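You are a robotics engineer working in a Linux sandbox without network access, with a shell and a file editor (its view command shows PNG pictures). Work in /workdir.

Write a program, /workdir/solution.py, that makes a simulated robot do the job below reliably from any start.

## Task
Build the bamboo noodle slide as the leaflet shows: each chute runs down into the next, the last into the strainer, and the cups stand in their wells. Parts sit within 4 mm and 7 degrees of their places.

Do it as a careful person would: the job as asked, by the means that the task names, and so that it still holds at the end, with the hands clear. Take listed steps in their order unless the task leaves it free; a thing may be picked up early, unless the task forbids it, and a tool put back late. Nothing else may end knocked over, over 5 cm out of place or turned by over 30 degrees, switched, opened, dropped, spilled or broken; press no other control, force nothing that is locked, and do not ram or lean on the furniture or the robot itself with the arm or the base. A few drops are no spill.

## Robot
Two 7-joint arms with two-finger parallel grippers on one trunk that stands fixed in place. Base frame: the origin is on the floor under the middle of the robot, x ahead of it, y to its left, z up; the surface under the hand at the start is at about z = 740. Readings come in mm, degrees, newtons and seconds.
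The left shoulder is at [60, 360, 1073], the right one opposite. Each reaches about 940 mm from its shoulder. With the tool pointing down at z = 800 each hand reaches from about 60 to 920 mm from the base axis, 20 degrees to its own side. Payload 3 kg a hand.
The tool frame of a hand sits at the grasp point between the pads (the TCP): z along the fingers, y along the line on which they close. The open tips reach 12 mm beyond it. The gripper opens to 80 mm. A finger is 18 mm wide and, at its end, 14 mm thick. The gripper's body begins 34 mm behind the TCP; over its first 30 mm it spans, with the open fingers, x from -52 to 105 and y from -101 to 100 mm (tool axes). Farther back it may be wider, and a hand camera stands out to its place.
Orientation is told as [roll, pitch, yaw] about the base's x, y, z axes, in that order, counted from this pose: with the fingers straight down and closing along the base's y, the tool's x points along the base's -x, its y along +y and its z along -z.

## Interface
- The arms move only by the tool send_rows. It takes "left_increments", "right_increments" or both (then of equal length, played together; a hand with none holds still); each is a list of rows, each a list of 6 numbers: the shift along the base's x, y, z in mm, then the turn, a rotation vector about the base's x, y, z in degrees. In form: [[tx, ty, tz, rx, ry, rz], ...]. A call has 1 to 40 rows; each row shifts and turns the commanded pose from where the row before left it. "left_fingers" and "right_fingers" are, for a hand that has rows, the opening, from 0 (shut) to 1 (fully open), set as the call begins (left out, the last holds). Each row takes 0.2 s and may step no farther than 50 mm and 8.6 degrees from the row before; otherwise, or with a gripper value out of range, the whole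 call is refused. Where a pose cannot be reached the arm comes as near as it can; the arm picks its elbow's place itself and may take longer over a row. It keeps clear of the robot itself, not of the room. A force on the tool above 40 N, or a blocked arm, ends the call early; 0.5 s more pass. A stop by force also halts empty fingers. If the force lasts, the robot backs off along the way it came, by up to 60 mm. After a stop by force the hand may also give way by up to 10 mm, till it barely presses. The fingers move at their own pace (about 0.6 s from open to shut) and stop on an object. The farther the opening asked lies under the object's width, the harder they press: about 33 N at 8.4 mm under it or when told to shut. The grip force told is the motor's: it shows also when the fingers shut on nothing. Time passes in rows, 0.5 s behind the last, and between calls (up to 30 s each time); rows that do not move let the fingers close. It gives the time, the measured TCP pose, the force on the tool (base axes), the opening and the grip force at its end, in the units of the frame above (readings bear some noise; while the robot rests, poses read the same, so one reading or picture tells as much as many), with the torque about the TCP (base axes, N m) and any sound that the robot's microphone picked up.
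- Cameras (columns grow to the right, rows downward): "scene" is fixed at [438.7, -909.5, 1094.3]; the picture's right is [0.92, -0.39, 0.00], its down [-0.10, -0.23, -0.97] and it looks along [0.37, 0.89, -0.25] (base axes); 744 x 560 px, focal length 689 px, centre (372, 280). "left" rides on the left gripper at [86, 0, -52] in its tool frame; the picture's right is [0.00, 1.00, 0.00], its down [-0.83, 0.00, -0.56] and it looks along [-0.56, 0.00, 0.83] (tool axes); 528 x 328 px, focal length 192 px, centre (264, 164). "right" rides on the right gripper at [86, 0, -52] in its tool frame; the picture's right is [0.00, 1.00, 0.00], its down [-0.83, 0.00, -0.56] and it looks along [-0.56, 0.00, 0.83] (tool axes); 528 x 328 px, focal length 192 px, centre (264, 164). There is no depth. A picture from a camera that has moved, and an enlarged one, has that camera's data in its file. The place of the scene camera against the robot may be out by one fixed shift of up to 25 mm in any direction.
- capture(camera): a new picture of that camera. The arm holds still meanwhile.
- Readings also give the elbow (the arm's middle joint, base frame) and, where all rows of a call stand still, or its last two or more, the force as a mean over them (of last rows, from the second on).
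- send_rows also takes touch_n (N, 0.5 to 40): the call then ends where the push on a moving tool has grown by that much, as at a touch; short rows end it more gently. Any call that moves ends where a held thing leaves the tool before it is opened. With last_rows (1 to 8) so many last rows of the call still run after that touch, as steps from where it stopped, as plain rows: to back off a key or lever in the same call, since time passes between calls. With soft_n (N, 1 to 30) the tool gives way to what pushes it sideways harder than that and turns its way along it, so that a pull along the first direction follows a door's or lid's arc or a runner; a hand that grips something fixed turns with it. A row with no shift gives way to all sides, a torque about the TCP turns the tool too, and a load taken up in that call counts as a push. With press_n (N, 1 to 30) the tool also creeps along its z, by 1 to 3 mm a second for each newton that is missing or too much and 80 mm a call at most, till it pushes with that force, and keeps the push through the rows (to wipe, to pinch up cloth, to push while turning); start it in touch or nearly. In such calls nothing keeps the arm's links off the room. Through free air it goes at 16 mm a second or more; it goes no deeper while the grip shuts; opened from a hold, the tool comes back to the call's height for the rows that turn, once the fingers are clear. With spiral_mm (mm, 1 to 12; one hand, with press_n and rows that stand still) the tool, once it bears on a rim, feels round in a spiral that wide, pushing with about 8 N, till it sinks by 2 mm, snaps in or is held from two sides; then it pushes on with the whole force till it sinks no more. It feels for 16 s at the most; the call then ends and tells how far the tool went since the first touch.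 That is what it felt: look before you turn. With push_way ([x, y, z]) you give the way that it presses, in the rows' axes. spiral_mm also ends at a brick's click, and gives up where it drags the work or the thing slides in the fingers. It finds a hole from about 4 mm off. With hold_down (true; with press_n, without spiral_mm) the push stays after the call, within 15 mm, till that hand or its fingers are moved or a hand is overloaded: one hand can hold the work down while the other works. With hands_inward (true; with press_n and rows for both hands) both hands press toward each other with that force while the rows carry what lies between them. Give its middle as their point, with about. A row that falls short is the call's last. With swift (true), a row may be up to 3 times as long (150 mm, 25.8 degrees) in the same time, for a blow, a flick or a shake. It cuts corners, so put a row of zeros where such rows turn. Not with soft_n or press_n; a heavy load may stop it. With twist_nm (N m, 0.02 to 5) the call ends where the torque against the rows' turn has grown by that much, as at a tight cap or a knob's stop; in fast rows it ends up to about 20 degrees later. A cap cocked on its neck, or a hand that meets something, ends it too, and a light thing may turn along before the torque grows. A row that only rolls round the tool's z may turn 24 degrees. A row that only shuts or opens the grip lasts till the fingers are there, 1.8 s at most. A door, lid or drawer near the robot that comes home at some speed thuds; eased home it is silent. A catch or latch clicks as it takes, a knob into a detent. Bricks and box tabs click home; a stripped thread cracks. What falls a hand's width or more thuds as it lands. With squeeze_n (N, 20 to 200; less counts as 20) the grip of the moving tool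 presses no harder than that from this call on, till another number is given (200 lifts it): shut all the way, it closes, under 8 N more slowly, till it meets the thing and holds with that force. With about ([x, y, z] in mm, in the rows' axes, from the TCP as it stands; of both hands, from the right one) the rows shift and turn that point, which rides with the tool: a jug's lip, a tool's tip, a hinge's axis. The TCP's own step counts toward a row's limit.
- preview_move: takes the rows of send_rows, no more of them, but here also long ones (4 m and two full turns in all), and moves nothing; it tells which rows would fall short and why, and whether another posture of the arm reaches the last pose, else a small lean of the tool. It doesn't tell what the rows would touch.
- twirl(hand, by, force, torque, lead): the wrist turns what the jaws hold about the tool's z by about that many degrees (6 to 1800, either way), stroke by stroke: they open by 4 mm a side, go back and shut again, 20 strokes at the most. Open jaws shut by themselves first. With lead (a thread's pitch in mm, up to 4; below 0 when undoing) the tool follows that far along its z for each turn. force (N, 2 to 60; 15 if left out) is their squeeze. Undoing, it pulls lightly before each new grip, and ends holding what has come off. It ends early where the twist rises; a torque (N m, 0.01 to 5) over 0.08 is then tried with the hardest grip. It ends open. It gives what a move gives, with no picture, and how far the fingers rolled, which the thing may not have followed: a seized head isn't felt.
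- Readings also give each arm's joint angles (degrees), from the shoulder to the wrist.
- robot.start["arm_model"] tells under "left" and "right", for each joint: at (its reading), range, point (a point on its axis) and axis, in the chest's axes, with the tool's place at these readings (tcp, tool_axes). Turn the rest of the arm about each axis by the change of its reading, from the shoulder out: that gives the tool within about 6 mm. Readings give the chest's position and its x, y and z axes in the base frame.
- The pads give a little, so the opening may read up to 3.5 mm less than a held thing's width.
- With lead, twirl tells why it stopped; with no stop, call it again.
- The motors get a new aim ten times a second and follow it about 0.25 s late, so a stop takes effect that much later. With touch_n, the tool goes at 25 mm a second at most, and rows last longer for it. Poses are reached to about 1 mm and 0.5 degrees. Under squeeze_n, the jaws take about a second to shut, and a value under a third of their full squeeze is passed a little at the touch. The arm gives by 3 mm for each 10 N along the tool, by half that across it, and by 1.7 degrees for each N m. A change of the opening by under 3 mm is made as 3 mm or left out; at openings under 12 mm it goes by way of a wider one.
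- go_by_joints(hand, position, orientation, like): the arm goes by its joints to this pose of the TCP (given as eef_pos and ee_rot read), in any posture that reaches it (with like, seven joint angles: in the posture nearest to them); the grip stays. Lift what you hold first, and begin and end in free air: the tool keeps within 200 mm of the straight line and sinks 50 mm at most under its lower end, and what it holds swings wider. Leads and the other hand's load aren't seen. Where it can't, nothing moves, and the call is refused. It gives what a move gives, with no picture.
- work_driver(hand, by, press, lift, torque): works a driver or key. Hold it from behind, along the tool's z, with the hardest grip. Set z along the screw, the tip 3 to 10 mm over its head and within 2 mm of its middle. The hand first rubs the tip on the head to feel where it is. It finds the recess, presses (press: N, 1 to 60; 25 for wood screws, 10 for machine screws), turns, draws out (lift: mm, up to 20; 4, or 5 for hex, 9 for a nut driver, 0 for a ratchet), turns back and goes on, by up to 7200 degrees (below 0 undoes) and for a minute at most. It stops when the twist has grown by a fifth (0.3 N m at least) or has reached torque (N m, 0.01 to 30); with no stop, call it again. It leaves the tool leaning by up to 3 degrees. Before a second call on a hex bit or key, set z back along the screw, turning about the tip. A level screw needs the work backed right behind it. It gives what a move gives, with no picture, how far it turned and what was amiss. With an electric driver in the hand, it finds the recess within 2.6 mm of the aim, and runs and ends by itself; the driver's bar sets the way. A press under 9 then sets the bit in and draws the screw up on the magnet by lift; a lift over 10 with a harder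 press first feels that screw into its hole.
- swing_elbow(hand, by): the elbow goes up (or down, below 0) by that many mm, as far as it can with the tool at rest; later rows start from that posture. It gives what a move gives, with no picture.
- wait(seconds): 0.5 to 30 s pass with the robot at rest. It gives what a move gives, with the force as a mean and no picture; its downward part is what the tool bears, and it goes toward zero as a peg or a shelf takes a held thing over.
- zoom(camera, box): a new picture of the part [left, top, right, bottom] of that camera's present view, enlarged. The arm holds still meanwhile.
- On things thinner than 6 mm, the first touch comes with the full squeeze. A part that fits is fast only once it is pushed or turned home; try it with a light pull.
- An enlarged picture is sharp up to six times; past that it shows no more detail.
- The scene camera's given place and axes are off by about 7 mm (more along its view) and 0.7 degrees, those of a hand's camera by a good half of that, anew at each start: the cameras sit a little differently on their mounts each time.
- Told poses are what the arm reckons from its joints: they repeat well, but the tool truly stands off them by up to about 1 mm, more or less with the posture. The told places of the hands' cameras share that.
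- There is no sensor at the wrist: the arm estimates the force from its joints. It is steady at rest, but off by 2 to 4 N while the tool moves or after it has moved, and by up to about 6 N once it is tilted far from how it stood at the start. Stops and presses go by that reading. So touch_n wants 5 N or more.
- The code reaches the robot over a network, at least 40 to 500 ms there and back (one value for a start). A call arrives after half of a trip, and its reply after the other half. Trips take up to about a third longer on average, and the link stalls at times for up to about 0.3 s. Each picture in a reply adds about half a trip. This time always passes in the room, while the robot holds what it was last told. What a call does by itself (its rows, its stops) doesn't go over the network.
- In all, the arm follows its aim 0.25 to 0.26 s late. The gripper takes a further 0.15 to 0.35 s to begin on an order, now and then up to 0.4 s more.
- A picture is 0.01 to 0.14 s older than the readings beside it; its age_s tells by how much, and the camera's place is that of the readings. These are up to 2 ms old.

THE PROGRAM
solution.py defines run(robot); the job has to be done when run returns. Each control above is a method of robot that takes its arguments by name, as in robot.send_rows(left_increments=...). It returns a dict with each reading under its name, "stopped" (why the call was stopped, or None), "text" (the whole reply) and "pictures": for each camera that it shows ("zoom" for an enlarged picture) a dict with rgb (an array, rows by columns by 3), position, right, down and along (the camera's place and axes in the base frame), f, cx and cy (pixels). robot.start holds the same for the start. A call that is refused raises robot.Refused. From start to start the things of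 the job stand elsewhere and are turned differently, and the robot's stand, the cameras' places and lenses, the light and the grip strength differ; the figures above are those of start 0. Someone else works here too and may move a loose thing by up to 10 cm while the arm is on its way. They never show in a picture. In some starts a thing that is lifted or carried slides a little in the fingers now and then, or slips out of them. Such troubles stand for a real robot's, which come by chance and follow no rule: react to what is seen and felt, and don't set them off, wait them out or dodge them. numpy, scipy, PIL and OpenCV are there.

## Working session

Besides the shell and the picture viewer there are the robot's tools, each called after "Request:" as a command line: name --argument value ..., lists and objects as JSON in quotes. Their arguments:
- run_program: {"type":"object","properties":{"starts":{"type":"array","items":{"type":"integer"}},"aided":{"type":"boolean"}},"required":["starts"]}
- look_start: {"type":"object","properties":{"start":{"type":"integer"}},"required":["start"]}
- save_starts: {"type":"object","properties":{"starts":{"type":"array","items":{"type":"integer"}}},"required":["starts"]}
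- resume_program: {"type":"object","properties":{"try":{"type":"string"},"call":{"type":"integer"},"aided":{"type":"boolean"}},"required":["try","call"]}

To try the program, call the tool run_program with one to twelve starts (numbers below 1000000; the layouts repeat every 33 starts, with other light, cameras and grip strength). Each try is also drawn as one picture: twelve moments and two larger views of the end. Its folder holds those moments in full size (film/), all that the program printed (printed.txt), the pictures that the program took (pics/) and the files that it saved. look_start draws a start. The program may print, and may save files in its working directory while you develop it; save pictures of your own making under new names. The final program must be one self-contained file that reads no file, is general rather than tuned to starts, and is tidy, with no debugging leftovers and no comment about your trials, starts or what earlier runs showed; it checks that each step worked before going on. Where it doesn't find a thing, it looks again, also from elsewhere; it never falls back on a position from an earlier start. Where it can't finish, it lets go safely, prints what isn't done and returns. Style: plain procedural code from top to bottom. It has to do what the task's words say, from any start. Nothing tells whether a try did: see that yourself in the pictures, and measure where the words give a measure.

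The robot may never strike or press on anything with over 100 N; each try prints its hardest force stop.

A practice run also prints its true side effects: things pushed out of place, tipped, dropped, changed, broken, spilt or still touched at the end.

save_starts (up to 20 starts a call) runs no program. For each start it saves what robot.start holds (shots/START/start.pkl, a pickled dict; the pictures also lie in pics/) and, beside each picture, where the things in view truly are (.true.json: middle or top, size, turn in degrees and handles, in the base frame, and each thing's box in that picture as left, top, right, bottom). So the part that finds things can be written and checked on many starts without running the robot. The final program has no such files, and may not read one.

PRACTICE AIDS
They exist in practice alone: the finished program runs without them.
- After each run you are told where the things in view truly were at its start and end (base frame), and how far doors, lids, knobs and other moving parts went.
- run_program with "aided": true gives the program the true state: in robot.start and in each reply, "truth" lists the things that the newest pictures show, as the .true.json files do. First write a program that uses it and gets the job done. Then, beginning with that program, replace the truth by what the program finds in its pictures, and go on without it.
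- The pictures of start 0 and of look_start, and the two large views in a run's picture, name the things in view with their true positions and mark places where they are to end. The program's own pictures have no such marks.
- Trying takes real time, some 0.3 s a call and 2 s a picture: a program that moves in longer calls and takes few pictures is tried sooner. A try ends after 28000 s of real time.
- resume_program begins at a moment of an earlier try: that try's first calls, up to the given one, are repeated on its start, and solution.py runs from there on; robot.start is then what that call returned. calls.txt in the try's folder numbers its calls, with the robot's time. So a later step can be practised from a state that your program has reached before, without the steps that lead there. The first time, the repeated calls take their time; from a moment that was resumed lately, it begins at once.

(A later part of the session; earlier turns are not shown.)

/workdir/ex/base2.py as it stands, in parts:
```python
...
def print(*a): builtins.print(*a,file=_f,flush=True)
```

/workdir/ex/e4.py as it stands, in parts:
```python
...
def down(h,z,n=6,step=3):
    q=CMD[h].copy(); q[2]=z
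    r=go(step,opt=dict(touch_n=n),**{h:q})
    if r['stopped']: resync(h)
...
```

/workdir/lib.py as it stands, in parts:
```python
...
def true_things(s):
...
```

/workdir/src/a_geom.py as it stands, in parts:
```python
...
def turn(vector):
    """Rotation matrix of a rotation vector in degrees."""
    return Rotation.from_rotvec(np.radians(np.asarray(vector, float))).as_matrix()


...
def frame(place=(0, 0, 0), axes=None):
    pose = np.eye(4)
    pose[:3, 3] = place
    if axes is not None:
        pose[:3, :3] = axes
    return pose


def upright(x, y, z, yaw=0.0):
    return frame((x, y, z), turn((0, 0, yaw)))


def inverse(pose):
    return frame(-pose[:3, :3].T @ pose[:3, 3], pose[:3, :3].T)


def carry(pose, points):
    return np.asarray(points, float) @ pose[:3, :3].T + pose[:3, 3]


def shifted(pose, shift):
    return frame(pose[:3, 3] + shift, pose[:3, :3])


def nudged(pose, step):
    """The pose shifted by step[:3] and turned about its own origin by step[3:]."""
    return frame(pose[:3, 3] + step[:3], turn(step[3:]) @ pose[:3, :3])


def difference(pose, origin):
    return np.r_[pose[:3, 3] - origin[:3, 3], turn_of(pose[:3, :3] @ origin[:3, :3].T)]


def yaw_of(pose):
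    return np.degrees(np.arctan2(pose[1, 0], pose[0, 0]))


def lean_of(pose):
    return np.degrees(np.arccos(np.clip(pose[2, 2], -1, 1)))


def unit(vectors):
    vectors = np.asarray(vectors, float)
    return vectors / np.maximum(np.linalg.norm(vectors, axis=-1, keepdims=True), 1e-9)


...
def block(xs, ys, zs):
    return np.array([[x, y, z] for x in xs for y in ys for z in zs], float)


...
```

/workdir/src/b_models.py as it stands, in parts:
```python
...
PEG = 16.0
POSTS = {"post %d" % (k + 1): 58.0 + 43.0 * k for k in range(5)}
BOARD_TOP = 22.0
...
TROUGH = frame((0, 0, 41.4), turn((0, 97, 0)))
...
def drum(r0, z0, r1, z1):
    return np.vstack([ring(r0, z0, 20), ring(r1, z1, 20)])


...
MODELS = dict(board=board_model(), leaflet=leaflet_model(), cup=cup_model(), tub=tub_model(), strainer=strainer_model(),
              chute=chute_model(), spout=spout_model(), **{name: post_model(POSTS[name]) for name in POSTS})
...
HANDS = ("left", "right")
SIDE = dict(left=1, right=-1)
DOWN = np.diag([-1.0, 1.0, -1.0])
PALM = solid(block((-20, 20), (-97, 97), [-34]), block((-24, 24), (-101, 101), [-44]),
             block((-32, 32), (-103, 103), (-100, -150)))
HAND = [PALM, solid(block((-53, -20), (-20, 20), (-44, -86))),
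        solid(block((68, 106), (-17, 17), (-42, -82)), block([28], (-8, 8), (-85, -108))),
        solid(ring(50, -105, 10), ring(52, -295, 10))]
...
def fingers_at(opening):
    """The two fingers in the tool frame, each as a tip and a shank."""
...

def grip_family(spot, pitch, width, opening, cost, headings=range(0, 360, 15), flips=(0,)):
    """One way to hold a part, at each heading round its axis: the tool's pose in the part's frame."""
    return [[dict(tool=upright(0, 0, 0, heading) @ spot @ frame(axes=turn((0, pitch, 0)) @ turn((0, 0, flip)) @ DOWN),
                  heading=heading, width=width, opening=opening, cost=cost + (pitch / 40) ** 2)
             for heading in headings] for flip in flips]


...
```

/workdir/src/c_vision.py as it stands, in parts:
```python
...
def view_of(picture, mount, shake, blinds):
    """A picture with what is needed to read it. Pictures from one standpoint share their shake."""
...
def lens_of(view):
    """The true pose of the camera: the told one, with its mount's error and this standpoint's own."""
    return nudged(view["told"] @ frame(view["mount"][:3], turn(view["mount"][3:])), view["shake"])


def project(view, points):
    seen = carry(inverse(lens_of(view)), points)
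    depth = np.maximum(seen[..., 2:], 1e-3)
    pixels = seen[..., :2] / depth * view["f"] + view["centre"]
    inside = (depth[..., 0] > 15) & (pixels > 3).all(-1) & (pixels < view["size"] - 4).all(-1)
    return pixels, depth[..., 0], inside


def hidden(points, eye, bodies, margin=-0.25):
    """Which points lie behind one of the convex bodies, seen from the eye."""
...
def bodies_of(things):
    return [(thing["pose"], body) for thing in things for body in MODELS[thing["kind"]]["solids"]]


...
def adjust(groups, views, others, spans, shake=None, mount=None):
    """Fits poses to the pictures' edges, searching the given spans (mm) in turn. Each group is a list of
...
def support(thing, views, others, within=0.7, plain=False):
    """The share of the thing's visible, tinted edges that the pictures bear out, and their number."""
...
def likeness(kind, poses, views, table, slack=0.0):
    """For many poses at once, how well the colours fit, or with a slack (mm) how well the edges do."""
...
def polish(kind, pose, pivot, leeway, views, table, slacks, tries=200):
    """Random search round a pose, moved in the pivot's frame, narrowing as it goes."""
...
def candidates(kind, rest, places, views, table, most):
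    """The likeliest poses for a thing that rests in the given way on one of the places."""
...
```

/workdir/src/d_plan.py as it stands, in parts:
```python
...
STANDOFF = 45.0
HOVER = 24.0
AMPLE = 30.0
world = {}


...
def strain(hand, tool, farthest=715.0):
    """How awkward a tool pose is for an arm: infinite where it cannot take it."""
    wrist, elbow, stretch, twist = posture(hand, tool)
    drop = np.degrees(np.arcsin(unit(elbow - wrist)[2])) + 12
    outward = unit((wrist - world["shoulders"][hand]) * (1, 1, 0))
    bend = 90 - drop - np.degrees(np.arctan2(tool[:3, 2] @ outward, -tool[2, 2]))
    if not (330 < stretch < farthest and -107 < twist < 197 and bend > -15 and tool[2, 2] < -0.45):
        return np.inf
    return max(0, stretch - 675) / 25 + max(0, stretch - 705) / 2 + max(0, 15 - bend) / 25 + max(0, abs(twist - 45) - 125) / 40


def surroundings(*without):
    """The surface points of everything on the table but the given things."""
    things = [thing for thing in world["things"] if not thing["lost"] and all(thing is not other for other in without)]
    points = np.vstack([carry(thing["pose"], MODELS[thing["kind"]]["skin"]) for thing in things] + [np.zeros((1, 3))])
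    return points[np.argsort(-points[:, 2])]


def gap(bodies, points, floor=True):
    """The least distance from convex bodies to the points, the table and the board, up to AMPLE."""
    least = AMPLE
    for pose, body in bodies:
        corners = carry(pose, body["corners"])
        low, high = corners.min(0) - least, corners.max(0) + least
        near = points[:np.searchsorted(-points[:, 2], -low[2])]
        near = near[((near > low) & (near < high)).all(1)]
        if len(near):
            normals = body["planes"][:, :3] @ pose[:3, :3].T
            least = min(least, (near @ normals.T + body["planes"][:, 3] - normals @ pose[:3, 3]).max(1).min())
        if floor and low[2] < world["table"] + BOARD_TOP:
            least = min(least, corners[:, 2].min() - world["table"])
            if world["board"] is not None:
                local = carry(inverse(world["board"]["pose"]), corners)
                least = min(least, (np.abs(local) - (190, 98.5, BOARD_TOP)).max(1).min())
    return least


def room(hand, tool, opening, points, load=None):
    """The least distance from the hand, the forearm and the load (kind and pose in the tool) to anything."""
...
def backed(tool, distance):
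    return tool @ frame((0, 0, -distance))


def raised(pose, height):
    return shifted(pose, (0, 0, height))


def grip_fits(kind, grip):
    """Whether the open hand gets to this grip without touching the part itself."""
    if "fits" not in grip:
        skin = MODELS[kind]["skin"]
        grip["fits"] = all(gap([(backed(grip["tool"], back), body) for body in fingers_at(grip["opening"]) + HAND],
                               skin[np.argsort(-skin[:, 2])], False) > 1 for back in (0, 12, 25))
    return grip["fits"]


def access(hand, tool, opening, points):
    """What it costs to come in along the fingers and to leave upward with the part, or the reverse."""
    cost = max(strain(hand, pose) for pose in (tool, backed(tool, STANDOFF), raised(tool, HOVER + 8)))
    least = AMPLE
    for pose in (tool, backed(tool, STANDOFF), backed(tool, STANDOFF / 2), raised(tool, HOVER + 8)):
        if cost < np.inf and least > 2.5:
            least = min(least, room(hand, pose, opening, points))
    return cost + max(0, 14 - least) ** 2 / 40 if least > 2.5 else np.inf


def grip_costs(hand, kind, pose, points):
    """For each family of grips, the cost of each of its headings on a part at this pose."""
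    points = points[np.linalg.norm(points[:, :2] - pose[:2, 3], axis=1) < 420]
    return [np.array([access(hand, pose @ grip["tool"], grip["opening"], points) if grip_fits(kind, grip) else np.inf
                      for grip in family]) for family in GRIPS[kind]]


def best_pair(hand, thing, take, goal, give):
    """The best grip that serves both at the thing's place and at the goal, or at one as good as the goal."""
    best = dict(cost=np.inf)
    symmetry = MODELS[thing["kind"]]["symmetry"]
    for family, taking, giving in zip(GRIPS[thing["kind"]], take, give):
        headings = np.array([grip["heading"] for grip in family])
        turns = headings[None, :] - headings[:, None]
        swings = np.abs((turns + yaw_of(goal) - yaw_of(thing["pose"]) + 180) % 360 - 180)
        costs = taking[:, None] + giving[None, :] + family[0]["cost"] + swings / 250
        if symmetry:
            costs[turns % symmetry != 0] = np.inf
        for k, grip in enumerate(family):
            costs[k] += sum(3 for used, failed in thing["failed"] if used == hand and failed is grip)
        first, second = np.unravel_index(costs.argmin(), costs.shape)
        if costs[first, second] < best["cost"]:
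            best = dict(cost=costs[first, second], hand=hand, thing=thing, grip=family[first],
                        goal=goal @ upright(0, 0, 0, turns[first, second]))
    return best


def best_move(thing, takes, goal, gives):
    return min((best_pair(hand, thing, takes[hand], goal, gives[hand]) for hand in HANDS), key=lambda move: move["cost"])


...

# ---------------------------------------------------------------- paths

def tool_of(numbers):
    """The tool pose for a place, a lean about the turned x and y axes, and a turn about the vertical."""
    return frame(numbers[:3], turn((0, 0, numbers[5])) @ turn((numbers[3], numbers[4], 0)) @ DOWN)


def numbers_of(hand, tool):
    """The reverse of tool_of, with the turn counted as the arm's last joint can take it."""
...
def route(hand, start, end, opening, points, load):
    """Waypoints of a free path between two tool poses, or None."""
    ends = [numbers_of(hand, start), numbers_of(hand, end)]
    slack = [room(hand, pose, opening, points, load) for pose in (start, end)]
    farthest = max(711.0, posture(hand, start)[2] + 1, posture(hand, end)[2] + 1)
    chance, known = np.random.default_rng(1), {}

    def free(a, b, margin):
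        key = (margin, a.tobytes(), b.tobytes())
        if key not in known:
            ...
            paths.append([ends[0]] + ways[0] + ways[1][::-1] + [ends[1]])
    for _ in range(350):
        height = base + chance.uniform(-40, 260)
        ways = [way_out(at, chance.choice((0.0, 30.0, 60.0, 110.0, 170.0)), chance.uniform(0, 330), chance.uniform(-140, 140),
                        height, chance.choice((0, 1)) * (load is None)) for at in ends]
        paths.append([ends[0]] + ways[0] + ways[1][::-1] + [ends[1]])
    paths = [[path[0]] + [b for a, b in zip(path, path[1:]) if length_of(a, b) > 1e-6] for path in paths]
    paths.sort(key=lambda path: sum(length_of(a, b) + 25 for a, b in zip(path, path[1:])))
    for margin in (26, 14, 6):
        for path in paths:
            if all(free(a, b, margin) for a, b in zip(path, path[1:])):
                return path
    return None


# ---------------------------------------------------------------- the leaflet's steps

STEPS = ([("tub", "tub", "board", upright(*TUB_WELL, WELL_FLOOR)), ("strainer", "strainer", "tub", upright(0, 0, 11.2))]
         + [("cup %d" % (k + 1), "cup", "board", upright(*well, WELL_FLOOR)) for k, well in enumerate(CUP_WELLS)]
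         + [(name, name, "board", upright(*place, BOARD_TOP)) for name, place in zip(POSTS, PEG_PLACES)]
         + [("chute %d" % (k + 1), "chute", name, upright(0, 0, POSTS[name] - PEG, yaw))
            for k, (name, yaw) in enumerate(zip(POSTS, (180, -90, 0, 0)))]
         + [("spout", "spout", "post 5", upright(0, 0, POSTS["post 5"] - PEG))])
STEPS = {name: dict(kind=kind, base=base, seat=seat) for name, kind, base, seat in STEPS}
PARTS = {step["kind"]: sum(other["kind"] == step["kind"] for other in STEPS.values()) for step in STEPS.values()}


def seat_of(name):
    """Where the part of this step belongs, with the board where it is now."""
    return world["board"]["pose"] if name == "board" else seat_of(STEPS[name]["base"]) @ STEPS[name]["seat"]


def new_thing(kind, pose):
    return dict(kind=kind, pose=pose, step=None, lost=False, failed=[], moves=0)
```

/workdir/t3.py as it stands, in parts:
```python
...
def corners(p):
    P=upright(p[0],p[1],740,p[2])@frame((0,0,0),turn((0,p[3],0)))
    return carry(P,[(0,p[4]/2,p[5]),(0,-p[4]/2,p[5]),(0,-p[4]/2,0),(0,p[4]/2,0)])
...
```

```bash
cd /workdir && python3 - <<'E'
p='src/b_models.py'; s=open(p).read()
old=s[s.index('def grip_family('):]
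new='''def grip_family(spot, pitch, width, opening, cost, headings=range(0, 360, 15), flips=(0,), short=0):
    """One way to hold a part, at each heading round its axis: the tool's pose in the part's frame."""
    hand = [frame(axes=turn((0, pitch, 0)) @ turn((0, 0, flip)) @ DOWN) @ frame((0, 0, -short)) for flip in flips]
    cost += min(abs(pitch) / 40, 1.3) ** 2
    return [[dict(tool=upright(0, 0, 0, heading) @ spot @ tool, heading=heading, width=width, opening=opening, cost=cost)
             for heading in headings] for tool in hand]


def all_grips():
    """Grips from above for parts that stand, then grips from the side and from below for fallen ones."""
    grips = {kind: [] for kind in MODELS}
    for pitch in (0, 12, -12, 24, -24, 34, -34, 44, -44, 52, -52):
        short = 4 * (abs(pitch) > 40)
        for kind, height in POSTS.items():
            low_camera = max(0, -pitch - 12) / 40
            grips[kind] += grip_family(frame((0, 0, height - PEG - 12 - short / 2)), pitch, 33.4, 45, low_camera, short=short)
        grips["spout"] += grip_family(frame((0, 0, 54 - short / 2)), pitch, 51.8, 64, 0, short=short)
        grips["cup"] += grip_family(frame((0, 0, 38 - 1.5 * short)), pitch, 51.8 - short / 2, 64, short / 4, short=short)
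        grips["chute"] += grip_family(frame((0, 67.3, 48.7), turn((7, 0, 0))), pitch, 4.1, 16, 3.5, [90], (0, 180))
        if abs(pitch) < 50:
            for roll in (0, 11, -11):
                across = frame((0, 0, 36.5), turn((roll, 0, 0)))
                grips["chute"] += grip_family(across, pitch, 43.2, 56, abs(roll) / 10, [0], (0, 180))
            for side, roll in ((1, 20), (-1, 20), (1, 28), (-1, 28)):
                wall = TROUGH @ frame(axes=turn((0, -90, 0)) @ turn((-side * roll, 0, 0))) @ frame((0, side * 20.15, 7))
                grips["chute"] += grip_family(wall, pitch - 7, 4.6, 16, 1.5, [0], (0, 180))
        if abs(pitch) < 40:
            wall = frame((0, 46.4, 34), turn((-5.4, 0, 0)))
            grips["tub"] += grip_family(wall, pitch, 4.2, 18, 0, np.arange(0, 360, 22.5), (0, 180))
            grips["strainer"] += grip_family(frame((0, 0, 44)), pitch, 15, 28, 0)
    for pitch in (sign * angle for angle in (66, 90, 112, 128, 138) for sign in (1, -1)):
        for kind, height in POSTS.items():
            for z in {min(20, height / 3), (height - PEG) / 2, max(height - 40, height / 3)}:
                grips[kind] += grip_family(frame((0, 0, z)), pitch, 33.4, 45, abs(z / height - 0.45), (0, 180), short=3)
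        grips["cup"] += grip_family(frame((0, 0, 20)), pitch, 47.5, 62, 0, range(0, 360, 30), short=3)
        grips["spout"] += grip_family(frame((0, 0, 8)), pitch, 33.4, 45, 0, short=2)
        grips["chute"] += grip_family(frame((0, 0, 4)), pitch, 33.4, 45, 0, [90], (0, 180), short=3)
    return grips


GRIPS = all_grips()
'''
s=s.replace(old,new); open(p,'w').write(s)

p='src/d_plan.py'; s=open(p).read()
s=s.replace('''    things = [thing for thing in world["things"] if not thing["lost"] and all(thing is not other for other in without)]
    points = np.vstack([carry(thing["pose"], MODELS[thing["kind"]]["skin"]) for thing in things] + [np.zeros((1, 3))])
    return points[np.argsort(-points[:, 2])]
''','''    return cloud([skin_of(thing) for thing in world["things"] if all(thing is not other for other in without)])
''')
s=s.replace('''def surroundings(*without):''','''def cloud(parts):
    """Sets of points as one, sorted from the top down."""
    points = np.vstack(parts + [np.zeros((1, 3))])
    return points[np.argsort(-points[:, 2])]


def surroundings(*without):''')
s=s.replace('''        skin = MODELS[kind]["skin"]
        grip["fits"] = all(gap([(backed(grip["tool"], back), body) for body in fingers_at(grip["opening"]) + HAND],
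                               skin[np.argsort(-skin[:, 2])], False) > 1 for back in (0, 12, 25))
''','''        skin, bodies = cloud([MODELS[kind]["skin"]]), fingers_at(grip["opening"]) + HAND
        grip["fits"] = all(gap([(backed(grip["tool"], back), body) for body in bodies], skin, False) > 1
                           for back in (0, 12, 25))
''')
old=s[s.index('def access('):s.index('# ---------------------------------------------------------------- paths')]
new='''def access(hand, tool, opening, points):
    """What it costs to come in along the fingers and to leave upward with the part, or the reverse."""
    cost = strain(hand, tool)
    if cost == np.inf:
        return cost
    ways = [backed(tool, STANDOFF), raised(tool, HOVER + 8), backed(tool, STANDOFF / 2)]
    cost, least = max(cost, strain(hand, ways[0]), strain(hand, ways[1])), AMPLE
    for pose in [tool] + ways:
        if cost < np.inf and least > 2.5:
            least = min(least, room(hand, pose, opening, points))
    return cost + max(0, 14 - least) ** 2 / 32 if least > 2.5 else np.inf


def grip_costs(kind, pose, points, *partners):
    """For each hand and family of grips, the cost of each heading on a part at this pose. Given other
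    such costs, only the families that serve there are weighed."""
    points = points[np.linalg.norm(points[:, :2] - pose[:2, 3], axis=1) < 330 + 2 * MODELS[kind]["radius"]]
    costs = {hand: [np.full(len(family), np.inf) for family in GRIPS[kind]] for hand in HANDS}
    for hand in HANDS:
        for row, family in enumerate(GRIPS[kind]):
            if not partners or any(partner[hand][row].min() < np.inf for partner in partners):
                for column, grip in enumerate(family):
                    tool = pose @ grip["tool"]
                    if tool[2, 2] < STEEPEST and grip_fits(kind, grip):
                        costs[hand][row][column] = grip["cost"] / 2 + access(hand, tool, grip["opening"], points)
    return costs


def lowest(costs):
    return min(row.min() for hand in HANDS for row in costs[hand])


def hardship(kind, pose, points):
    """The cost of the best grip on a part at this pose, or of the first one that is easy."""
    least = np.inf
    for grip in (grip for family in GRIPS[kind] for grip in family):
        for hand in HANDS:
            if least > 2 and grip_fits(kind, grip):
                least = min(least, grip["cost"] / 2 + access(hand, pose @ grip["tool"], grip["opening"], points))
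    return least


def best_move(thing, takes, goal, gives):
    """The best grip that serves both at the thing's place and at the goal, or at one as good as the goal."""
    best, symmetry = dict(cost=np.inf), MODELS[thing["kind"]]["symmetry"]
    for hand in HANDS:
        for family, taking, giving in zip(GRIPS[thing["kind"]], takes[hand], gives[hand]):
            headings = np.array([grip["heading"] for grip in family])
            turns = headings[None, :] - headings[:, None]
            swings = np.abs((turns + yaw_of(goal) - yaw_of(thing["pose"]) + 180) % 360 - 180)
            costs = taking[:, None] + giving[None, :] + swings / 250
            if symmetry:
                costs[turns % symmetry != 0] = np.inf
            for k, grip in enumerate(family):
                costs[k] += sum(3 if failed is grip else 1.5 * is_alike(failed, grip)
                                for used, failed in thing["failed"] if used == hand)
            first, second = np.unravel_index(costs.argmin(), costs.shape)
            if costs[first, second] < best["cost"]:
                best = dict(cost=costs[first, second], hand=hand, thing=thing, grip=family[first],
                            goal=goal @ upright(0, 0, 0, turns[first, second]), step=None)
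    return best


def is_alike(grip, other):
    return (grip["tool"][:3, :3] * other["tool"][:3, :3]).sum() > 2.8


def free_spots(thing, rest, shun=()):
    """Poses on the open table where the thing could be set down, the handiest first."""
    shape, points, found = MODELS[thing["kind"]], surroundings(thing), []
    any_way = shape["symmetry"] < 360 and abs(rest[2, 2]) > 0.99
    for x, y in block((600, 630, 670, 720, 780, 850), range(-455, 500, 35), [0])[:, :2]:
        for yaw in [yaw_of(world["board"]["pose"])] if any_way else range(0, 360, 45):
            pose = upright(x, y, world["table"], yaw) @ rest
            skin = carry(pose, shape["skin"][::5])
            if skin[:, 0].min() > 555 and not over_board(skin, 12).any():
                around = gap([(pose, body) for body in shape["solids"]], points, False)
                crowd = sum(max(0, 190 - np.linalg.norm(place - (x, y))) for place in shun)
                if around > 14:
                    found.append((abs(y + 20) / 150 + (x - 600) / 150 + (AMPLE - around) / 10 + crowd / 40, pose))
    return [pose for _, pose in sorted(found, key=lambda entry: entry[0])]


def move_aside(thing, takes, gives=None, shun=(), rest=np.eye(4), ahead=None):
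    """A move to a free spot of the table. Given the costs at a goal, to a spot from which that can be
    reached; given points that lie ahead, to a spot that they will not shut in."""
    points, best, tried = surroundings(thing), dict(cost=np.inf), 0
    for spot in free_spots(thing, rest, shun)[:150] if lowest(takes) < np.inf else []:
        there = grip_costs(thing["kind"], spot, points, takes)
        move = best_move(thing, takes, spot, there)
        if move["cost"] < np.inf and gives is not None:
            there = grip_costs(thing["kind"], spot, points, gives)
            move["cost"] += best_move(dict(thing, pose=spot, failed=[]), there, spot, gives)["cost"]
        if move["cost"] < np.inf and ahead is not None:
            move["cost"] += hardship(thing["kind"], spot, ahead)
        tried += move["cost"] < np.inf
        if move["cost"] + 0.1 * tried < best["cost"]:
            best = move
        if tried >= (5 if best["cost"] < 6 else 15):
            break
    return best


def make_room(thing, poses):
    """A move that takes away a loose part which hinders the hand at the thing's place or at its goal."""
    places = [pose[:2, 3] for pose in poses]
    near = [other for other in loose_parts() if other is not thing
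            and min(np.linalg.norm(middle_of(other)[:2] - place) for place in places) < 300]

    def hardship_without(others):
        return sum(hardship(thing["kind"], pose, surroundings(thing, *others)) for pose in poses)

    now = hardship_without([])
    if hardship_without(near) + 2 < now:
        ranks = [(hardship_without([other]), np.linalg.norm(middle_of(other)[:2] - places[0])
                  - 2 * MODELS[other["kind"]]["radius"], k) for k, other in enumerate(near)]
        for then, _, k in sorted(ranks):
            if near[k]["moves"] < 3 and (then + 1.5 < now or now == np.inf):
                move = move_aside(near[k], grip_costs(near[k]["kind"], near[k]["pose"], surroundings(near[k])), shun=places)
                if move["cost"] < np.inf:
                    return move
    return dict(cost=np.inf)


def tidy_move(thing):
    """The next move toward standing a fallen or stray part on the table: at once, by way of laying it
    down turned or on its side, or first making room."""
    kind = thing["kind"]
    takes = grip_costs(kind, thing["pose"], surroundings(thing))
    move = move_aside(thing, takes)
    if move["cost"] > 9 and MODELS[kind]["rests"] and lean_of(thing["pose"]) > 30:
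        standing = {hand: [np.array([grip["cost"] / 2 if grip["tool"][2, 2] < -0.55 else np.inf for grip in family])
                           for family in GRIPS[kind]] for hand in HANDS}
        for rest in MODELS[kind]["rests"][:2]:
            detour = move_aside(thing, takes, standing, rest=rest) if abs(rest[2, 2]) < 0.5 else move
            if detour["cost"] + 2 * thing["moves"] < move["cost"]:
                move = detour
    return move if move["cost"] < np.inf else make_room(thing, [thing["pose"]])


def building_move(name):
    """The next move toward this step: a part straight to its place, by way of a spot on the table,
    or first making room."""
    kind, goal, options = STEPS[name]["kind"], seat_of(name), []
    for thing in loose_parts():
        if thing["kind"] == kind and lean_of(thing["pose"]) < 30:
            takes, gives = (grip_costs(kind, pose, surroundings(thing)) for pose in (thing["pose"], goal))
            options.append((dict(best_move(thing, takes, goal, gives), step=name), thing, takes, gives))
    best = min((option[0] for option in options), key=lambda move: move["cost"], default=dict(cost=np.inf))
    if best["cost"] < 4.5 or not options:
        return best
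    _, thing, takes, gives = min(options, key=lambda option: lowest(option[2]))
    if lowest(takes) + lowest(gives) > 5:
        clearing = make_room(thing, [thing["pose"], goal])
        if clearing["cost"] + 4 < best["cost"]:
            return clearing
    if lowest(gives) < np.inf:
        detour = move_aside(thing, takes, gives)
        if detour["cost"] + 3 + 2 * thing["moves"] < best["cost"]:
            return detour
    return best


def next_move(name):
    """What to move next: fallen parts first, then any part that this step would shut in, then the step's."""
    for thing in loose_parts():
        move = dict(cost=np.inf) if is_standing(thing) or thing["moves"] > 6 else tidy_move(thing)
        if move["cost"] < np.inf:
            return move
    move = building_move(name)
    if move["cost"] < np.inf and move["step"]:
        fixed = [skin_of(thing) for thing in present() if thing["step"] or thing["kind"] not in PARTS]
        ahead = cloud(fixed + [carry(seat_of(name), MODELS[STEPS[name]["kind"]]["skin"])])
        for thing in loose_parts():
            then = 0 if thing is move["thing"] or thing["moves"] > 3 else hardship(thing["kind"], thing["pose"], ahead)
            if then > 5 and hardship(thing["kind"], thing["pose"], cloud(fixed)) + 1.5 < then:
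                takes = grip_costs(thing["kind"], thing["pose"], surroundings(thing))
                rescue = move_aside(thing, takes, ahead=ahead)
                rescue = rescue if rescue["cost"] < np.inf else make_room(thing, [thing["pose"]])
                if rescue["cost"] < np.inf:
                    return rescue
    return move


'''
s=s.replace(old,new)
s=s.replace('''AMPLE = 30.0
world = {}
''','''AMPLE = 30.0
STEEPEST = -0.45
''')
s=s.replace('and tool[2, 2] < -0.45):','and tool[2, 2] < STEEPEST):')
s=s.replace('''    for margin in (26, 14, 6):
        for path in paths:
            if all(free(a, b, margin) for a, b in zip(path, path[1:])):
                return path
    return None
''','''    for margin in (26, 14, 6, 2.5):
        for path in paths:
            if all(free(a, b, margin) for a, b in zip(path, path[1:])):
                return path, margin
    return None, 0
''')
s=s.replace('''"""Waypoints of a free path between two tool poses, or None."""''','''"""Waypoints of a free path between two tool poses, or None, and the margin that it keeps."""''')
steps=s[s.index('# ---------------------------------------------------------------- the leaflet\'s steps'):]
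s=s.replace('\n\n'+steps,'')
steps=steps[:steps.index('def seat_of')]+'''def new_thing(kind, pose, lost=False):
    """An entry of the map. Its step is the one that it has fulfilled; a lost thing keeps its last pose."""
    return dict(kind=kind, pose=pose, step=None, lost=lost, sought=False, failed=[], moves=0)


def present():
    return [thing for thing in world["things"] if not thing["lost"]]


def missing():
    return [thing for thing in world["things"] if thing["lost"]]


def loose_parts():
    return [thing for thing in present() if thing["step"] is None and thing["kind"] in PARTS]


def is_done(name):
    return any(thing["step"] == name for thing in present())


def seat_of(name):
    """Where the part of this step belongs, with the board where it is now."""
    return world["board"]["pose"] if name == "board" else seat_of(STEPS[name]["base"]) @ STEPS[name]["seat"]


def skin_of(thing):
    return carry(thing["pose"], MODELS[thing["kind"]]["skin"])


def middle_of(thing):
    return carry(thing["pose"], MODELS[thing["kind"]]["middle"])


def is_standing(thing):
    return lean_of(thing["pose"]) < 4 and abs(thing["pose"][2, 3] - world["table"]) < 4


def over_board(points, margin=0):
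    return (np.abs(carry(inverse(world["board"]["pose"]), points)[:, :2]) < (190 + margin, 98.5 + margin)).all(1)
'''
steps=steps.replace("the leaflet's steps","the leaflet's steps and the map").replace('for step in STEPS.values()}\n','for step in STEPS.values()}\nworld = {}\n')
s='\n\n'+steps+s
open(p,'w').write(s)
E
cat > src/e_act.py <<'E'


# ---------------------------------------------------------------- moving

PARKING = {hand: tool_of(np.array([660, 510 * SIDE[hand], 1075, 0, -25, -80.0 * SIDE[hand]])) for hand in HANDS}
EASY_JOINTS = [-15, 15, 0, 100, 0, 60, -100]


def other_hand(hand):
    return HANDS[hand == "left"]


def tool_now(hand):
    reading = world["reading"]
    axes = Rotation.from_euler("xyz", reading[hand + "_ee_rot"], degrees=True).as_matrix()
    return frame(reading[hand + "_eef_pos"], axes @ DOWN)


def opening_now(hand):
    return world["reading"][hand + "_opening"]


def is_near(pose, other, shift, angle):
    off = difference(pose, other)
    return np.linalg.norm(off[:3]) < shift and np.linalg.norm(off[3:]) < angle


def is_at(hand, tool, shift, angle):
    return is_near(tool_now(hand), tool, shift, angle)


def send(hand, poses, **options):
    """Leads the commanded pose through the given poses, a row each; False if something stopped it."""
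    for first in range(0, len(poses), 40):
        chain = [world["aims"][hand]] + poses[first:first + 40]
        rows = [difference(after, before).tolist() for before, after in zip(chain, chain[1:])]
        world["reading"] = world["robot"].send_rows(**{hand + "_increments": rows}, **options)
        world["aims"][hand] = chain[-1]
        if world["reading"]["stopped"]:
            start, way = chain[1][:3, 3], unit(chain[-1][:3, 3] - chain[1][:3, 3])
            on_line = frame(start + way * (way @ (tool_now(hand)[:3, 3] - start)), chain[-1][:3, :3])
            world["aims"][hand] = on_line if "touch_n" in options else tool_now(hand)
            world["doubt"] |= "touch_n" not in options
            break
    if not is_at(hand, world["aims"][hand], 3.5, 2):
        world["aims"][hand] = tool_now(hand)
    return not world["reading"]["stopped"]


def poses_between(a, b, pace):
    turning = np.linalg.norm(b[3:5] - a[3:5]) + abs(b[5] - a[5])
    count = max(1, int(np.ceil(max(np.linalg.norm(b[:3] - a[:3]) / pace, turning / min(7.5, pace / 3)))))
    return [tool_of(a + (b - a) * k / count) for k in range(1, count + 1)]


def glide(hand, tool, pace=15.0, **options):
    """A short straight move."""
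    a, b = numbers_of(hand, world["aims"][hand]), numbers_of(hand, tool)
    b[5] = a[5] + (b[5] - a[5] + 180) % 360 - 180
    return send(hand, poses_between(a, b, pace) + [tool] * ("touch_n" not in options), **options)


def feel_to(hand, start, end, point, pace, touch):
    """Goes to start and from there to end by touch, making up for what a point of the tool was off at start."""
    if not glide(hand, start) or not (is_at(hand, start, 2.5, 2) or glide(hand, start) and is_at(hand, start, 4, 2)):
        return False
    off = carry(start, point) - carry(tool_now(hand), point)
    off *= np.linalg.norm(off) > 0.6
    count = int(np.linalg.norm(end[:3, 3] - start[:3, 3]) / pace) + 1
    poses = [shifted(start, off + (end[:3, 3] - start[:3, 3]) * k / count) for k in range(count + 1)]
    return send(hand, poses, touch_n=touch)


def set_fingers(hand, opening):
    if abs(opening - opening_now(hand)) > 1.5:
        send(hand, [world["aims"][hand]], **{hand + "_fingers": opening / 80})


def travel(hand, tool, load=None):
    """Goes to a pose by a free path, the slower the tighter that is."""
    held = None if load is None else (load["kind"], load["hold"])
    path, margin = route(hand, world["aims"][hand], tool, opening_now(hand), surroundings(load), held)
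    if path is None:
        return False
    pace = 18 if margin < 10 else 38 if load is None else 30
    poses = [pose for a, b in zip(path, path[1:]) for pose in poses_between(a, b, pace) + [tool_of(b)] * 2]
    if not send(hand, poses or [tool]):
        return False
    return is_at(hand, tool, 3.5, 2) or is_at(hand, tool, 15, 6) and glide(hand, tool) and is_at(hand, tool, 3.5, 2)


def climb(hand):
    """Takes the hand straight up, above anything that may stand where it is not known to."""
    here = world["aims"][hand]
    for back in (0, 40, 80):
        above = raised(backed(here, back), max(0, 1040 - backed(here, back)[2, 3]))
        if strain(hand, above) < np.inf and room(hand, above, opening_now(hand), surroundings()) > 10:
            return travel(hand, above)
    return False


def is_contorted(hand):
    joints = world["reading"][hand + "_joint angles"]
    return max(abs(joints[0]), abs(joints[2])) > 70 or abs(joints[4]) > 100


def park(hand):
    """Takes an arm back to its own side, from where its camera watches the board."""
    if not is_at(hand, PARKING[hand], 10, 10) and not travel(hand, PARKING[hand]):
        if not (climb(hand) and travel(hand, PARKING[hand])):
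            return False
    set_fingers(hand, 80)
    if is_contorted(hand):
        robot, reading = world["robot"], world["reading"]
        try:
            world["reading"] = robot.go_by_joints(hand=hand, position=reading[hand + "_eef_pos"],
                                                  orientation=reading[hand + "_ee_rot"], like=EASY_JOINTS)
            world["aims"][hand] = tool_now(hand)
        except robot.Refused:
            pass
    return True


# ---------------------------------------------------------------- looking

SHAKE = np.array([0.3, 0.3, 0.3, 0.05, 0.05, 0.05])
MOUNT = np.array([4, 4, 4, 0.5, 0.5, 0.5])
STANDING = np.array([4, 4, 0.6, 0.15, 0.15, 6])
ANYHOW = np.array([5, 5, 2, 3, 3, 6])
TABLE = (545, 1100, -560, 630)
LOOKOUTS = dict(left=[(700, 330, 1070, 0, 0, 0), (590, 90, 1070, 0, 0, 35),
                      (720, 290, 1080, -4, -14, -75), (750, 200, 1070, 0, 30, -180)],
                right=[(600, -110, 1030, 0, 0, -25), (640, -330, 1040, 0, 0, 0),
                       (700, -330, 1030, 0, 0, 80), (750, -220, 1020, 0, 30, 180)])


def look(hand, *subjects, whole=True):
    """A whole picture from the hand's camera, and an enlarged one of each set of points."""
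    robot, shake, camera = world["robot"], np.zeros(6), world["cameras"][hand]
    replies = [robot.capture(camera=hand)] if whole else []
    for points in subjects:
        pixels, _, inside = project(dict(camera, told=tool_now(hand) @ camera["told"]), points)
        if inside.sum() >= 3:
            low, high = pixels[inside].min(0) - 5, pixels[inside].max(0) + 5
            half = camera["size"] * np.clip(((high - low) / camera["size"]).max(), 1 / 6, 1) / 2
            middle = np.clip((low + high) / 2, half, camera["size"] - half)
            if half[0] < 0.42 * camera["size"][0] or not whole:
                replies.append(robot.zoom(camera=hand, box=np.r_[middle - half, middle + half].tolist()))
    other = other_hand(hand)
    blinds = [(tool_now(hand), body) for body in fingers_at(opening_now(hand)) + [PALM]]
    blinds += [(tool_now(other), body) for body in fingers_at(opening_now(other)) + HAND]
    return [view_of(next(iter(reply["pictures"].values())), camera["mount"], shake, blinds) for reply in replies]


def wide_ones(views):
    return [view for view in views if view["f"] < 1.1 * min(other["f"] for other in views)]


def assembly():
    """The board and what is built on it, as one group to fit."""
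    built = [thing for thing in present() if thing["step"] is not None]
    return built, frame(world["board"]["pose"][:3, 3]), np.array([3, 3, 0.7, 0.1, 0.1, 1])


def nearest_like(goal, thing):
    """Of the poses that are as good as the goal for this part, the one turned most like the part."""
    symmetry = MODELS[thing["kind"]]["symmetry"] or 0.001
    return goal @ upright(0, 0, 0, symmetry * round(yaw_of(inverse(goal) @ thing["pose"]) / symmetry))


def fit_loose(thing, views, loyalty=0.0):
    """Fits a loose thing. A standing post is also fitted by the way its square peg is turned, and keeps to
    the known turn unless another fits better by more than the loyalty. Other round things keep theirs,
    or when they lie are counted as lying on their x axis."""
    before, others = thing["pose"], [other for other in present() if other is not thing]
    adjust([([thing], frame(middle_of(thing)), STANDING if is_standing(thing) else ANYHOW)], views, others,
           (4, 3, 2, 1.5, 1, 1))
    pose, symmetry = thing["pose"], MODELS[thing["kind"]]["symmetry"]
    if symmetry < 360 and abs(pose[2, 2]) < 0.8:
        thing["pose"] = pose @ upright(0, 0, 0, np.degrees(np.arctan2(-pose[2, 1], -pose[2, 0])))
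    elif symmetry == 0:
        thing["pose"] = nearest_like(pose, dict(thing, pose=before))
    elif symmetry == 90:
        trials = []
        for yaw in range(0, 90, 15):
            trial = dict(thing, pose=pose @ upright(0, 0, 0, yaw))
            adjust([([trial], frame(pose[:3, 3]), np.array([0.3, 0.3, 0.2, 0.03, 0.03, 10]))], views, others,
                   (1.5, 1.2, 1, 0.8, 0.6, 0.5))
            trials.append((support(trial, views, others, 0.3, True)[0] + loyalty * (yaw == 0), trial["pose"]))
        thing["pose"] = nearest_like(max(trials, key=lambda entry: entry[0])[1], dict(thing, pose=before))


def is_borne_out(thing, views):
    share, count = support(thing, views, present())
    return share > 0.45 and count > 30


def check_seat(name, thing, views):
    """Whether the pictures show the part sitting in its place; if so, it has fulfilled that step."""
    thing.update(step=None, pose=nearest_like(seat_of(name), thing))
    adjust([([thing], frame(thing["pose"][:3, 3]), np.array([2, 2, 2, 1, 1, 2])), assembly()], views, present(),
           (4, 3, 2, 1.5, 1, 1))
    if is_borne_out(thing, views) and is_near(thing["pose"], nearest_like(seat_of(name), thing), 3, 5):
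        thing["step"] = name
    return thing["step"] == name


def check_map(views):
    """Marks the things in plain view as lost if they are not where they were. True if all is as it was."""
    unchanged = True
    for thing in present():
        distance = np.linalg.norm(middle_of(thing) - lens_of(views[0])[:3, 3])
        sharp = [view for view in views if distance < 2.2 * view["f"]]
        if thing["kind"] != "leaflet" and "hold" not in thing and sharp:
            share, count = support(thing, sharp[:1], present(), max(1.6, distance / 200))
            if count >= 40 and share < 0.3:
                thing["lost"], unchanged = True, False
    if world["board"]["lost"]:
        for thing in assembly()[0]:
            thing["lost"] = True
    return unchanged


# ---------------------------------------------------------------- finding

def places_in(area, pitch=6):
    """A grid on the table, or on the board where that is known to lie."""
    low, high = np.maximum(area[::2], TABLE[::2]), np.minimum(area[1::2], TABLE[1::2])
    places = block(np.arange(low[0], high[0], pitch), np.arange(low[1], high[1], pitch), [world["table"]])
    if pitch < 10:
        places[:, 2] += BOARD_TOP * over_board(places)
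    return places.reshape(-1, 3)


def area_round(place, reach):
    return place[0] - reach, place[0] + reach, place[1] - reach, place[1] + reach


def overlaps(thing, others):
    """Whether the thing would stand where one of the others is."""
    points = [carry(other["pose"], MODELS[other["kind"]]["skin"] * (scale, scale, 1))
              for other in others for scale in ((1, 0.7) if other["kind"] in PARTS else (1,))]
    return gap([(thing["pose"], body) for body in MODELS[thing["kind"]]["solids"]], cloud(points), False) < -4


def find_board(views, calibrating):
    """Finds the board, and with it the height of the table and the errors of the cameras' mounts."""
    places = places_in((600, 1000, -300, 300), 16)
    for pose, _ in candidates("board", np.eye(4), places, wide_ones(views), world["table"], 3)[:2]:
        trial = new_thing("board", pose)
        for values in [view[key] for view in views for key in ("mount", "shake")] if calibrating else []:
            values[:] = 0
        adjust([([trial], frame(pose[:3, 3]), np.array([20, 20, 0.4, 0.01, 0.01, 5]))], views, [],
               (10, 10, 8, 6, 5, 4, 3, 2, 1.5, 1, 1), SHAKE, MOUNT if calibrating else None)
        if support(trial, views, [])[0] > (0.6 if calibrating else 0.4):
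            world["board"].update(pose=trial["pose"], lost=False, step="board")
            world["table"] = trial["pose"][2, 3]
            return True
    return False


def suspects(views, area, fallen):
    """Poses in the area that lost things may have, standing or also fallen, each with its merit, the best first."""
    wides, table, found = wide_ones(views), world["table"], []
    for kind in sorted({thing["kind"] for thing in missing()} - {"board"}):
        shape, places, guesses = MODELS[kind], places_in(area, 6 if kind in PARTS else 16), []
        for rest in [np.eye(4)] + shape["rests"] * fallen:
            guesses += candidates(kind, rest, places, wides, table, 5 if lean_of(rest) > 1 else 2 * PARTS.get(kind, 1) + 4)
        strays = [polish(kind, thing["pose"], frame(middle_of(thing)), np.full(6, 7.0), wides, table, (5, 4, 3, 2, 1.5, 1), 700)
                  for thing in missing() if fallen and thing["kind"] == kind and kind in PARTS]
        for k, (pose, score) in enumerate(guesses + strays):
            trial = new_thing(kind, pose)
            if score > 0.4:
                leeway = STANDING * (2, 2, 0.1, 0.1, 0.1, 1) if is_standing(trial) and k < len(guesses) else ANYHOW
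                adjust([([trial], frame(middle_of(trial)), leeway)], wides, present(), (3, 2, 1.5, 1.5))
                share, count = support(trial, wides, present(), 1.0 if kind in PARTS else 1.5)
                if not overlaps(trial, present() if k < len(guesses) else loose_parts()):
                    found.append((score + share * count / (count + 30) + POSTS.get(kind, 0) / 1500, trial))
    return sorted(found, key=lambda entry: -entry[0])


def restore(trial):
    """Puts a lost thing of this kind back on the map."""
    lost = [thing for thing in missing() if thing["kind"] == trial["kind"]]
    thing = min(lost, key=lambda thing: np.linalg.norm(middle_of(thing) - middle_of(trial)))
    thing.update(pose=trial["pose"], step=trial["step"], lost=False, sought=False)


def is_wanted(kind):
    return any(thing["kind"] == kind for thing in missing())


def identify(views, area, fallen):
    """Looks in the pictures for the lost things, first in their places on the board, then in the area."""
    if world["board"]["lost"] and not find_board(views, False):
        return
    for name, step in STEPS.items():
        if is_wanted(step["kind"]) and is_done(step["base"]) and not is_done(name):
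            trial = new_thing(step["kind"], seat_of(name))
            if likeness(step["kind"], trial["pose"][None], wide_ones(views), world["table"]) > 0.25:
                if check_seat(name, trial, views):
                    restore(trial)
    taken = []
    for merit, trial in suspects(views, area, fallen):
        if merit > 0.95 and is_wanted(trial["kind"]) and not overlaps(trial, taken):
            if trial["kind"] in PARTS:
                fit_loose(trial, views)
            if trial["kind"] not in PARTS or is_borne_out(trial, views):
                restore(trial)
                taken.append(trial)


def lookout(hand, numbers, *subjects):
    """Takes pictures from a standpoint over the table, raised as far as it takes to be clear."""
    for rise in range(0, 240, 30):
        tool = tool_of(np.array(numbers, float) + (-rise / 2, 0, rise, 0, 0, 0))
        if strain(hand, tool) < np.inf and room(hand, tool, 80, surroundings()) >= AMPLE:
            if travel(hand, tool):
                set_fingers(hand, 80)
                return look(hand, *subjects)
            break
    return []


def examine(hand, place):
    """Looks at a place closely from up to three sides, and identifies what is there."""
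    camera, views, spins = world["cameras"][hand]["told"], [], []
    for distance, lean, spin in block((250, 310, 390), (15, -10, -30), (0, -60, -120, -180, 50)):
        axes = tool_of(np.array([0, 0, 0, 0, lean, spin * SIDE[hand]]))[:3, :3]
        tool = frame(place - axes @ carry(camera, (0, 0, distance)), axes)
        if len(spins) < 3 and spin not in spins and tool[2, 3] > 900 and strain(hand, tool) < 2:
            in_sight = not hidden(place[None] + (0, 0, 15), (tool @ camera)[:3, 3], bodies_of(present())).any()
            if in_sight and room(hand, tool, 80, surroundings()) >= AMPLE and travel(hand, tool):
                views += look(hand, place + drum(70, -20, 70, 40))
                spins.append(spin)
    if views:
        check_map(views[:1])
        identify(views, area_round(place, 130), True)


def survey():
    """Finds the board, calibrates the hand cameras on it, and finds the parts and the leaflet."""
    views = []
    middle, sides = block((680, 880), (-190, 170), [760]), block((700, 960), (170, 420), (780, 930))
    park("right")
    for hand in HANDS:
        for numbers in LOOKOUTS[hand]:
            views += lookout(hand, numbers, *([middle, sides] if hand == "left" else [middle]))
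        park(hand)
    if not views or not find_board(views, True):
        return False
    identify(views, TABLE, False)
    return True


def search(first):
    """Checks the map and looks over the whole table for lost things, beginning with the given hand."""
    views, world["doubt"] = [], False
    climb(first)
    for hand in (first, other_hand(first)):
        for numbers in LOOKOUTS[hand][::-1]:
            fresh = lookout(hand, numbers)
            if fresh:
                adjust([assembly()], fresh, present(), (3, 2, 1), SHAKE)
                check_map(fresh)
                views += fresh
            if len(views) > 1:
                identify(views, TABLE, False)
                if not missing():
                    return
        seen = []
        for merit, trial in suspects(views, TABLE, True) if views and not world["board"]["lost"] else []:
            place = middle_of(trial)
            is_new = all(np.linalg.norm(place - other) > 80 for other in seen) and not overlaps(trial, loose_parts())
            if merit > 0.6 and len(seen) < 4 and is_new and is_wanted(trial["kind"]) and SIDE[hand] * place[1] > -150:
                examine(hand, place)
                seen.append(place)
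        if not missing():
            return
        park(hand)


# ---------------------------------------------------------------- taking and placing

CLASPED = np.array([2.0, 0.7, 2.0, 1.0, 3.0, 1.0])
PINCHED = np.array([2.0, 1.0, 2.0, 3.0, 4.0, 4.0])
TRIES = [(0, 0, 0), (0, 0, 0), (0, 0, 4), (0, 0, -4), (-2, 0, 0), (2, 0, 0), (0, 2, 0), (0, -2, 0)]


def is_holding(hand):
    return 1.8 < opening_now(hand) < 70


def approach(move):
    """Comes to the part in two stages, looking at it and at its neighbours each time. False if they have changed."""
    hand, thing, grip = move["hand"], move["thing"], move["grip"]
    standoff, views = backed(thing["pose"] @ grip["tool"], STANDOFF), []
    overviews = [raised(backed(standoff, back), rise) for rise in (90, 60, 130, 180) for back in (0, 40)]
    overviews = [tool for tool in overviews if strain(hand, tool) < np.inf and room(hand, tool, 70, surroundings()) > 8]
    for tool in overviews[:1] + [None]:
        if not views and not overviews:
            set_fingers(hand, grip["opening"])
        if not travel(hand, backed(thing["pose"] @ grip["tool"], STANDOFF) if tool is None else tool):
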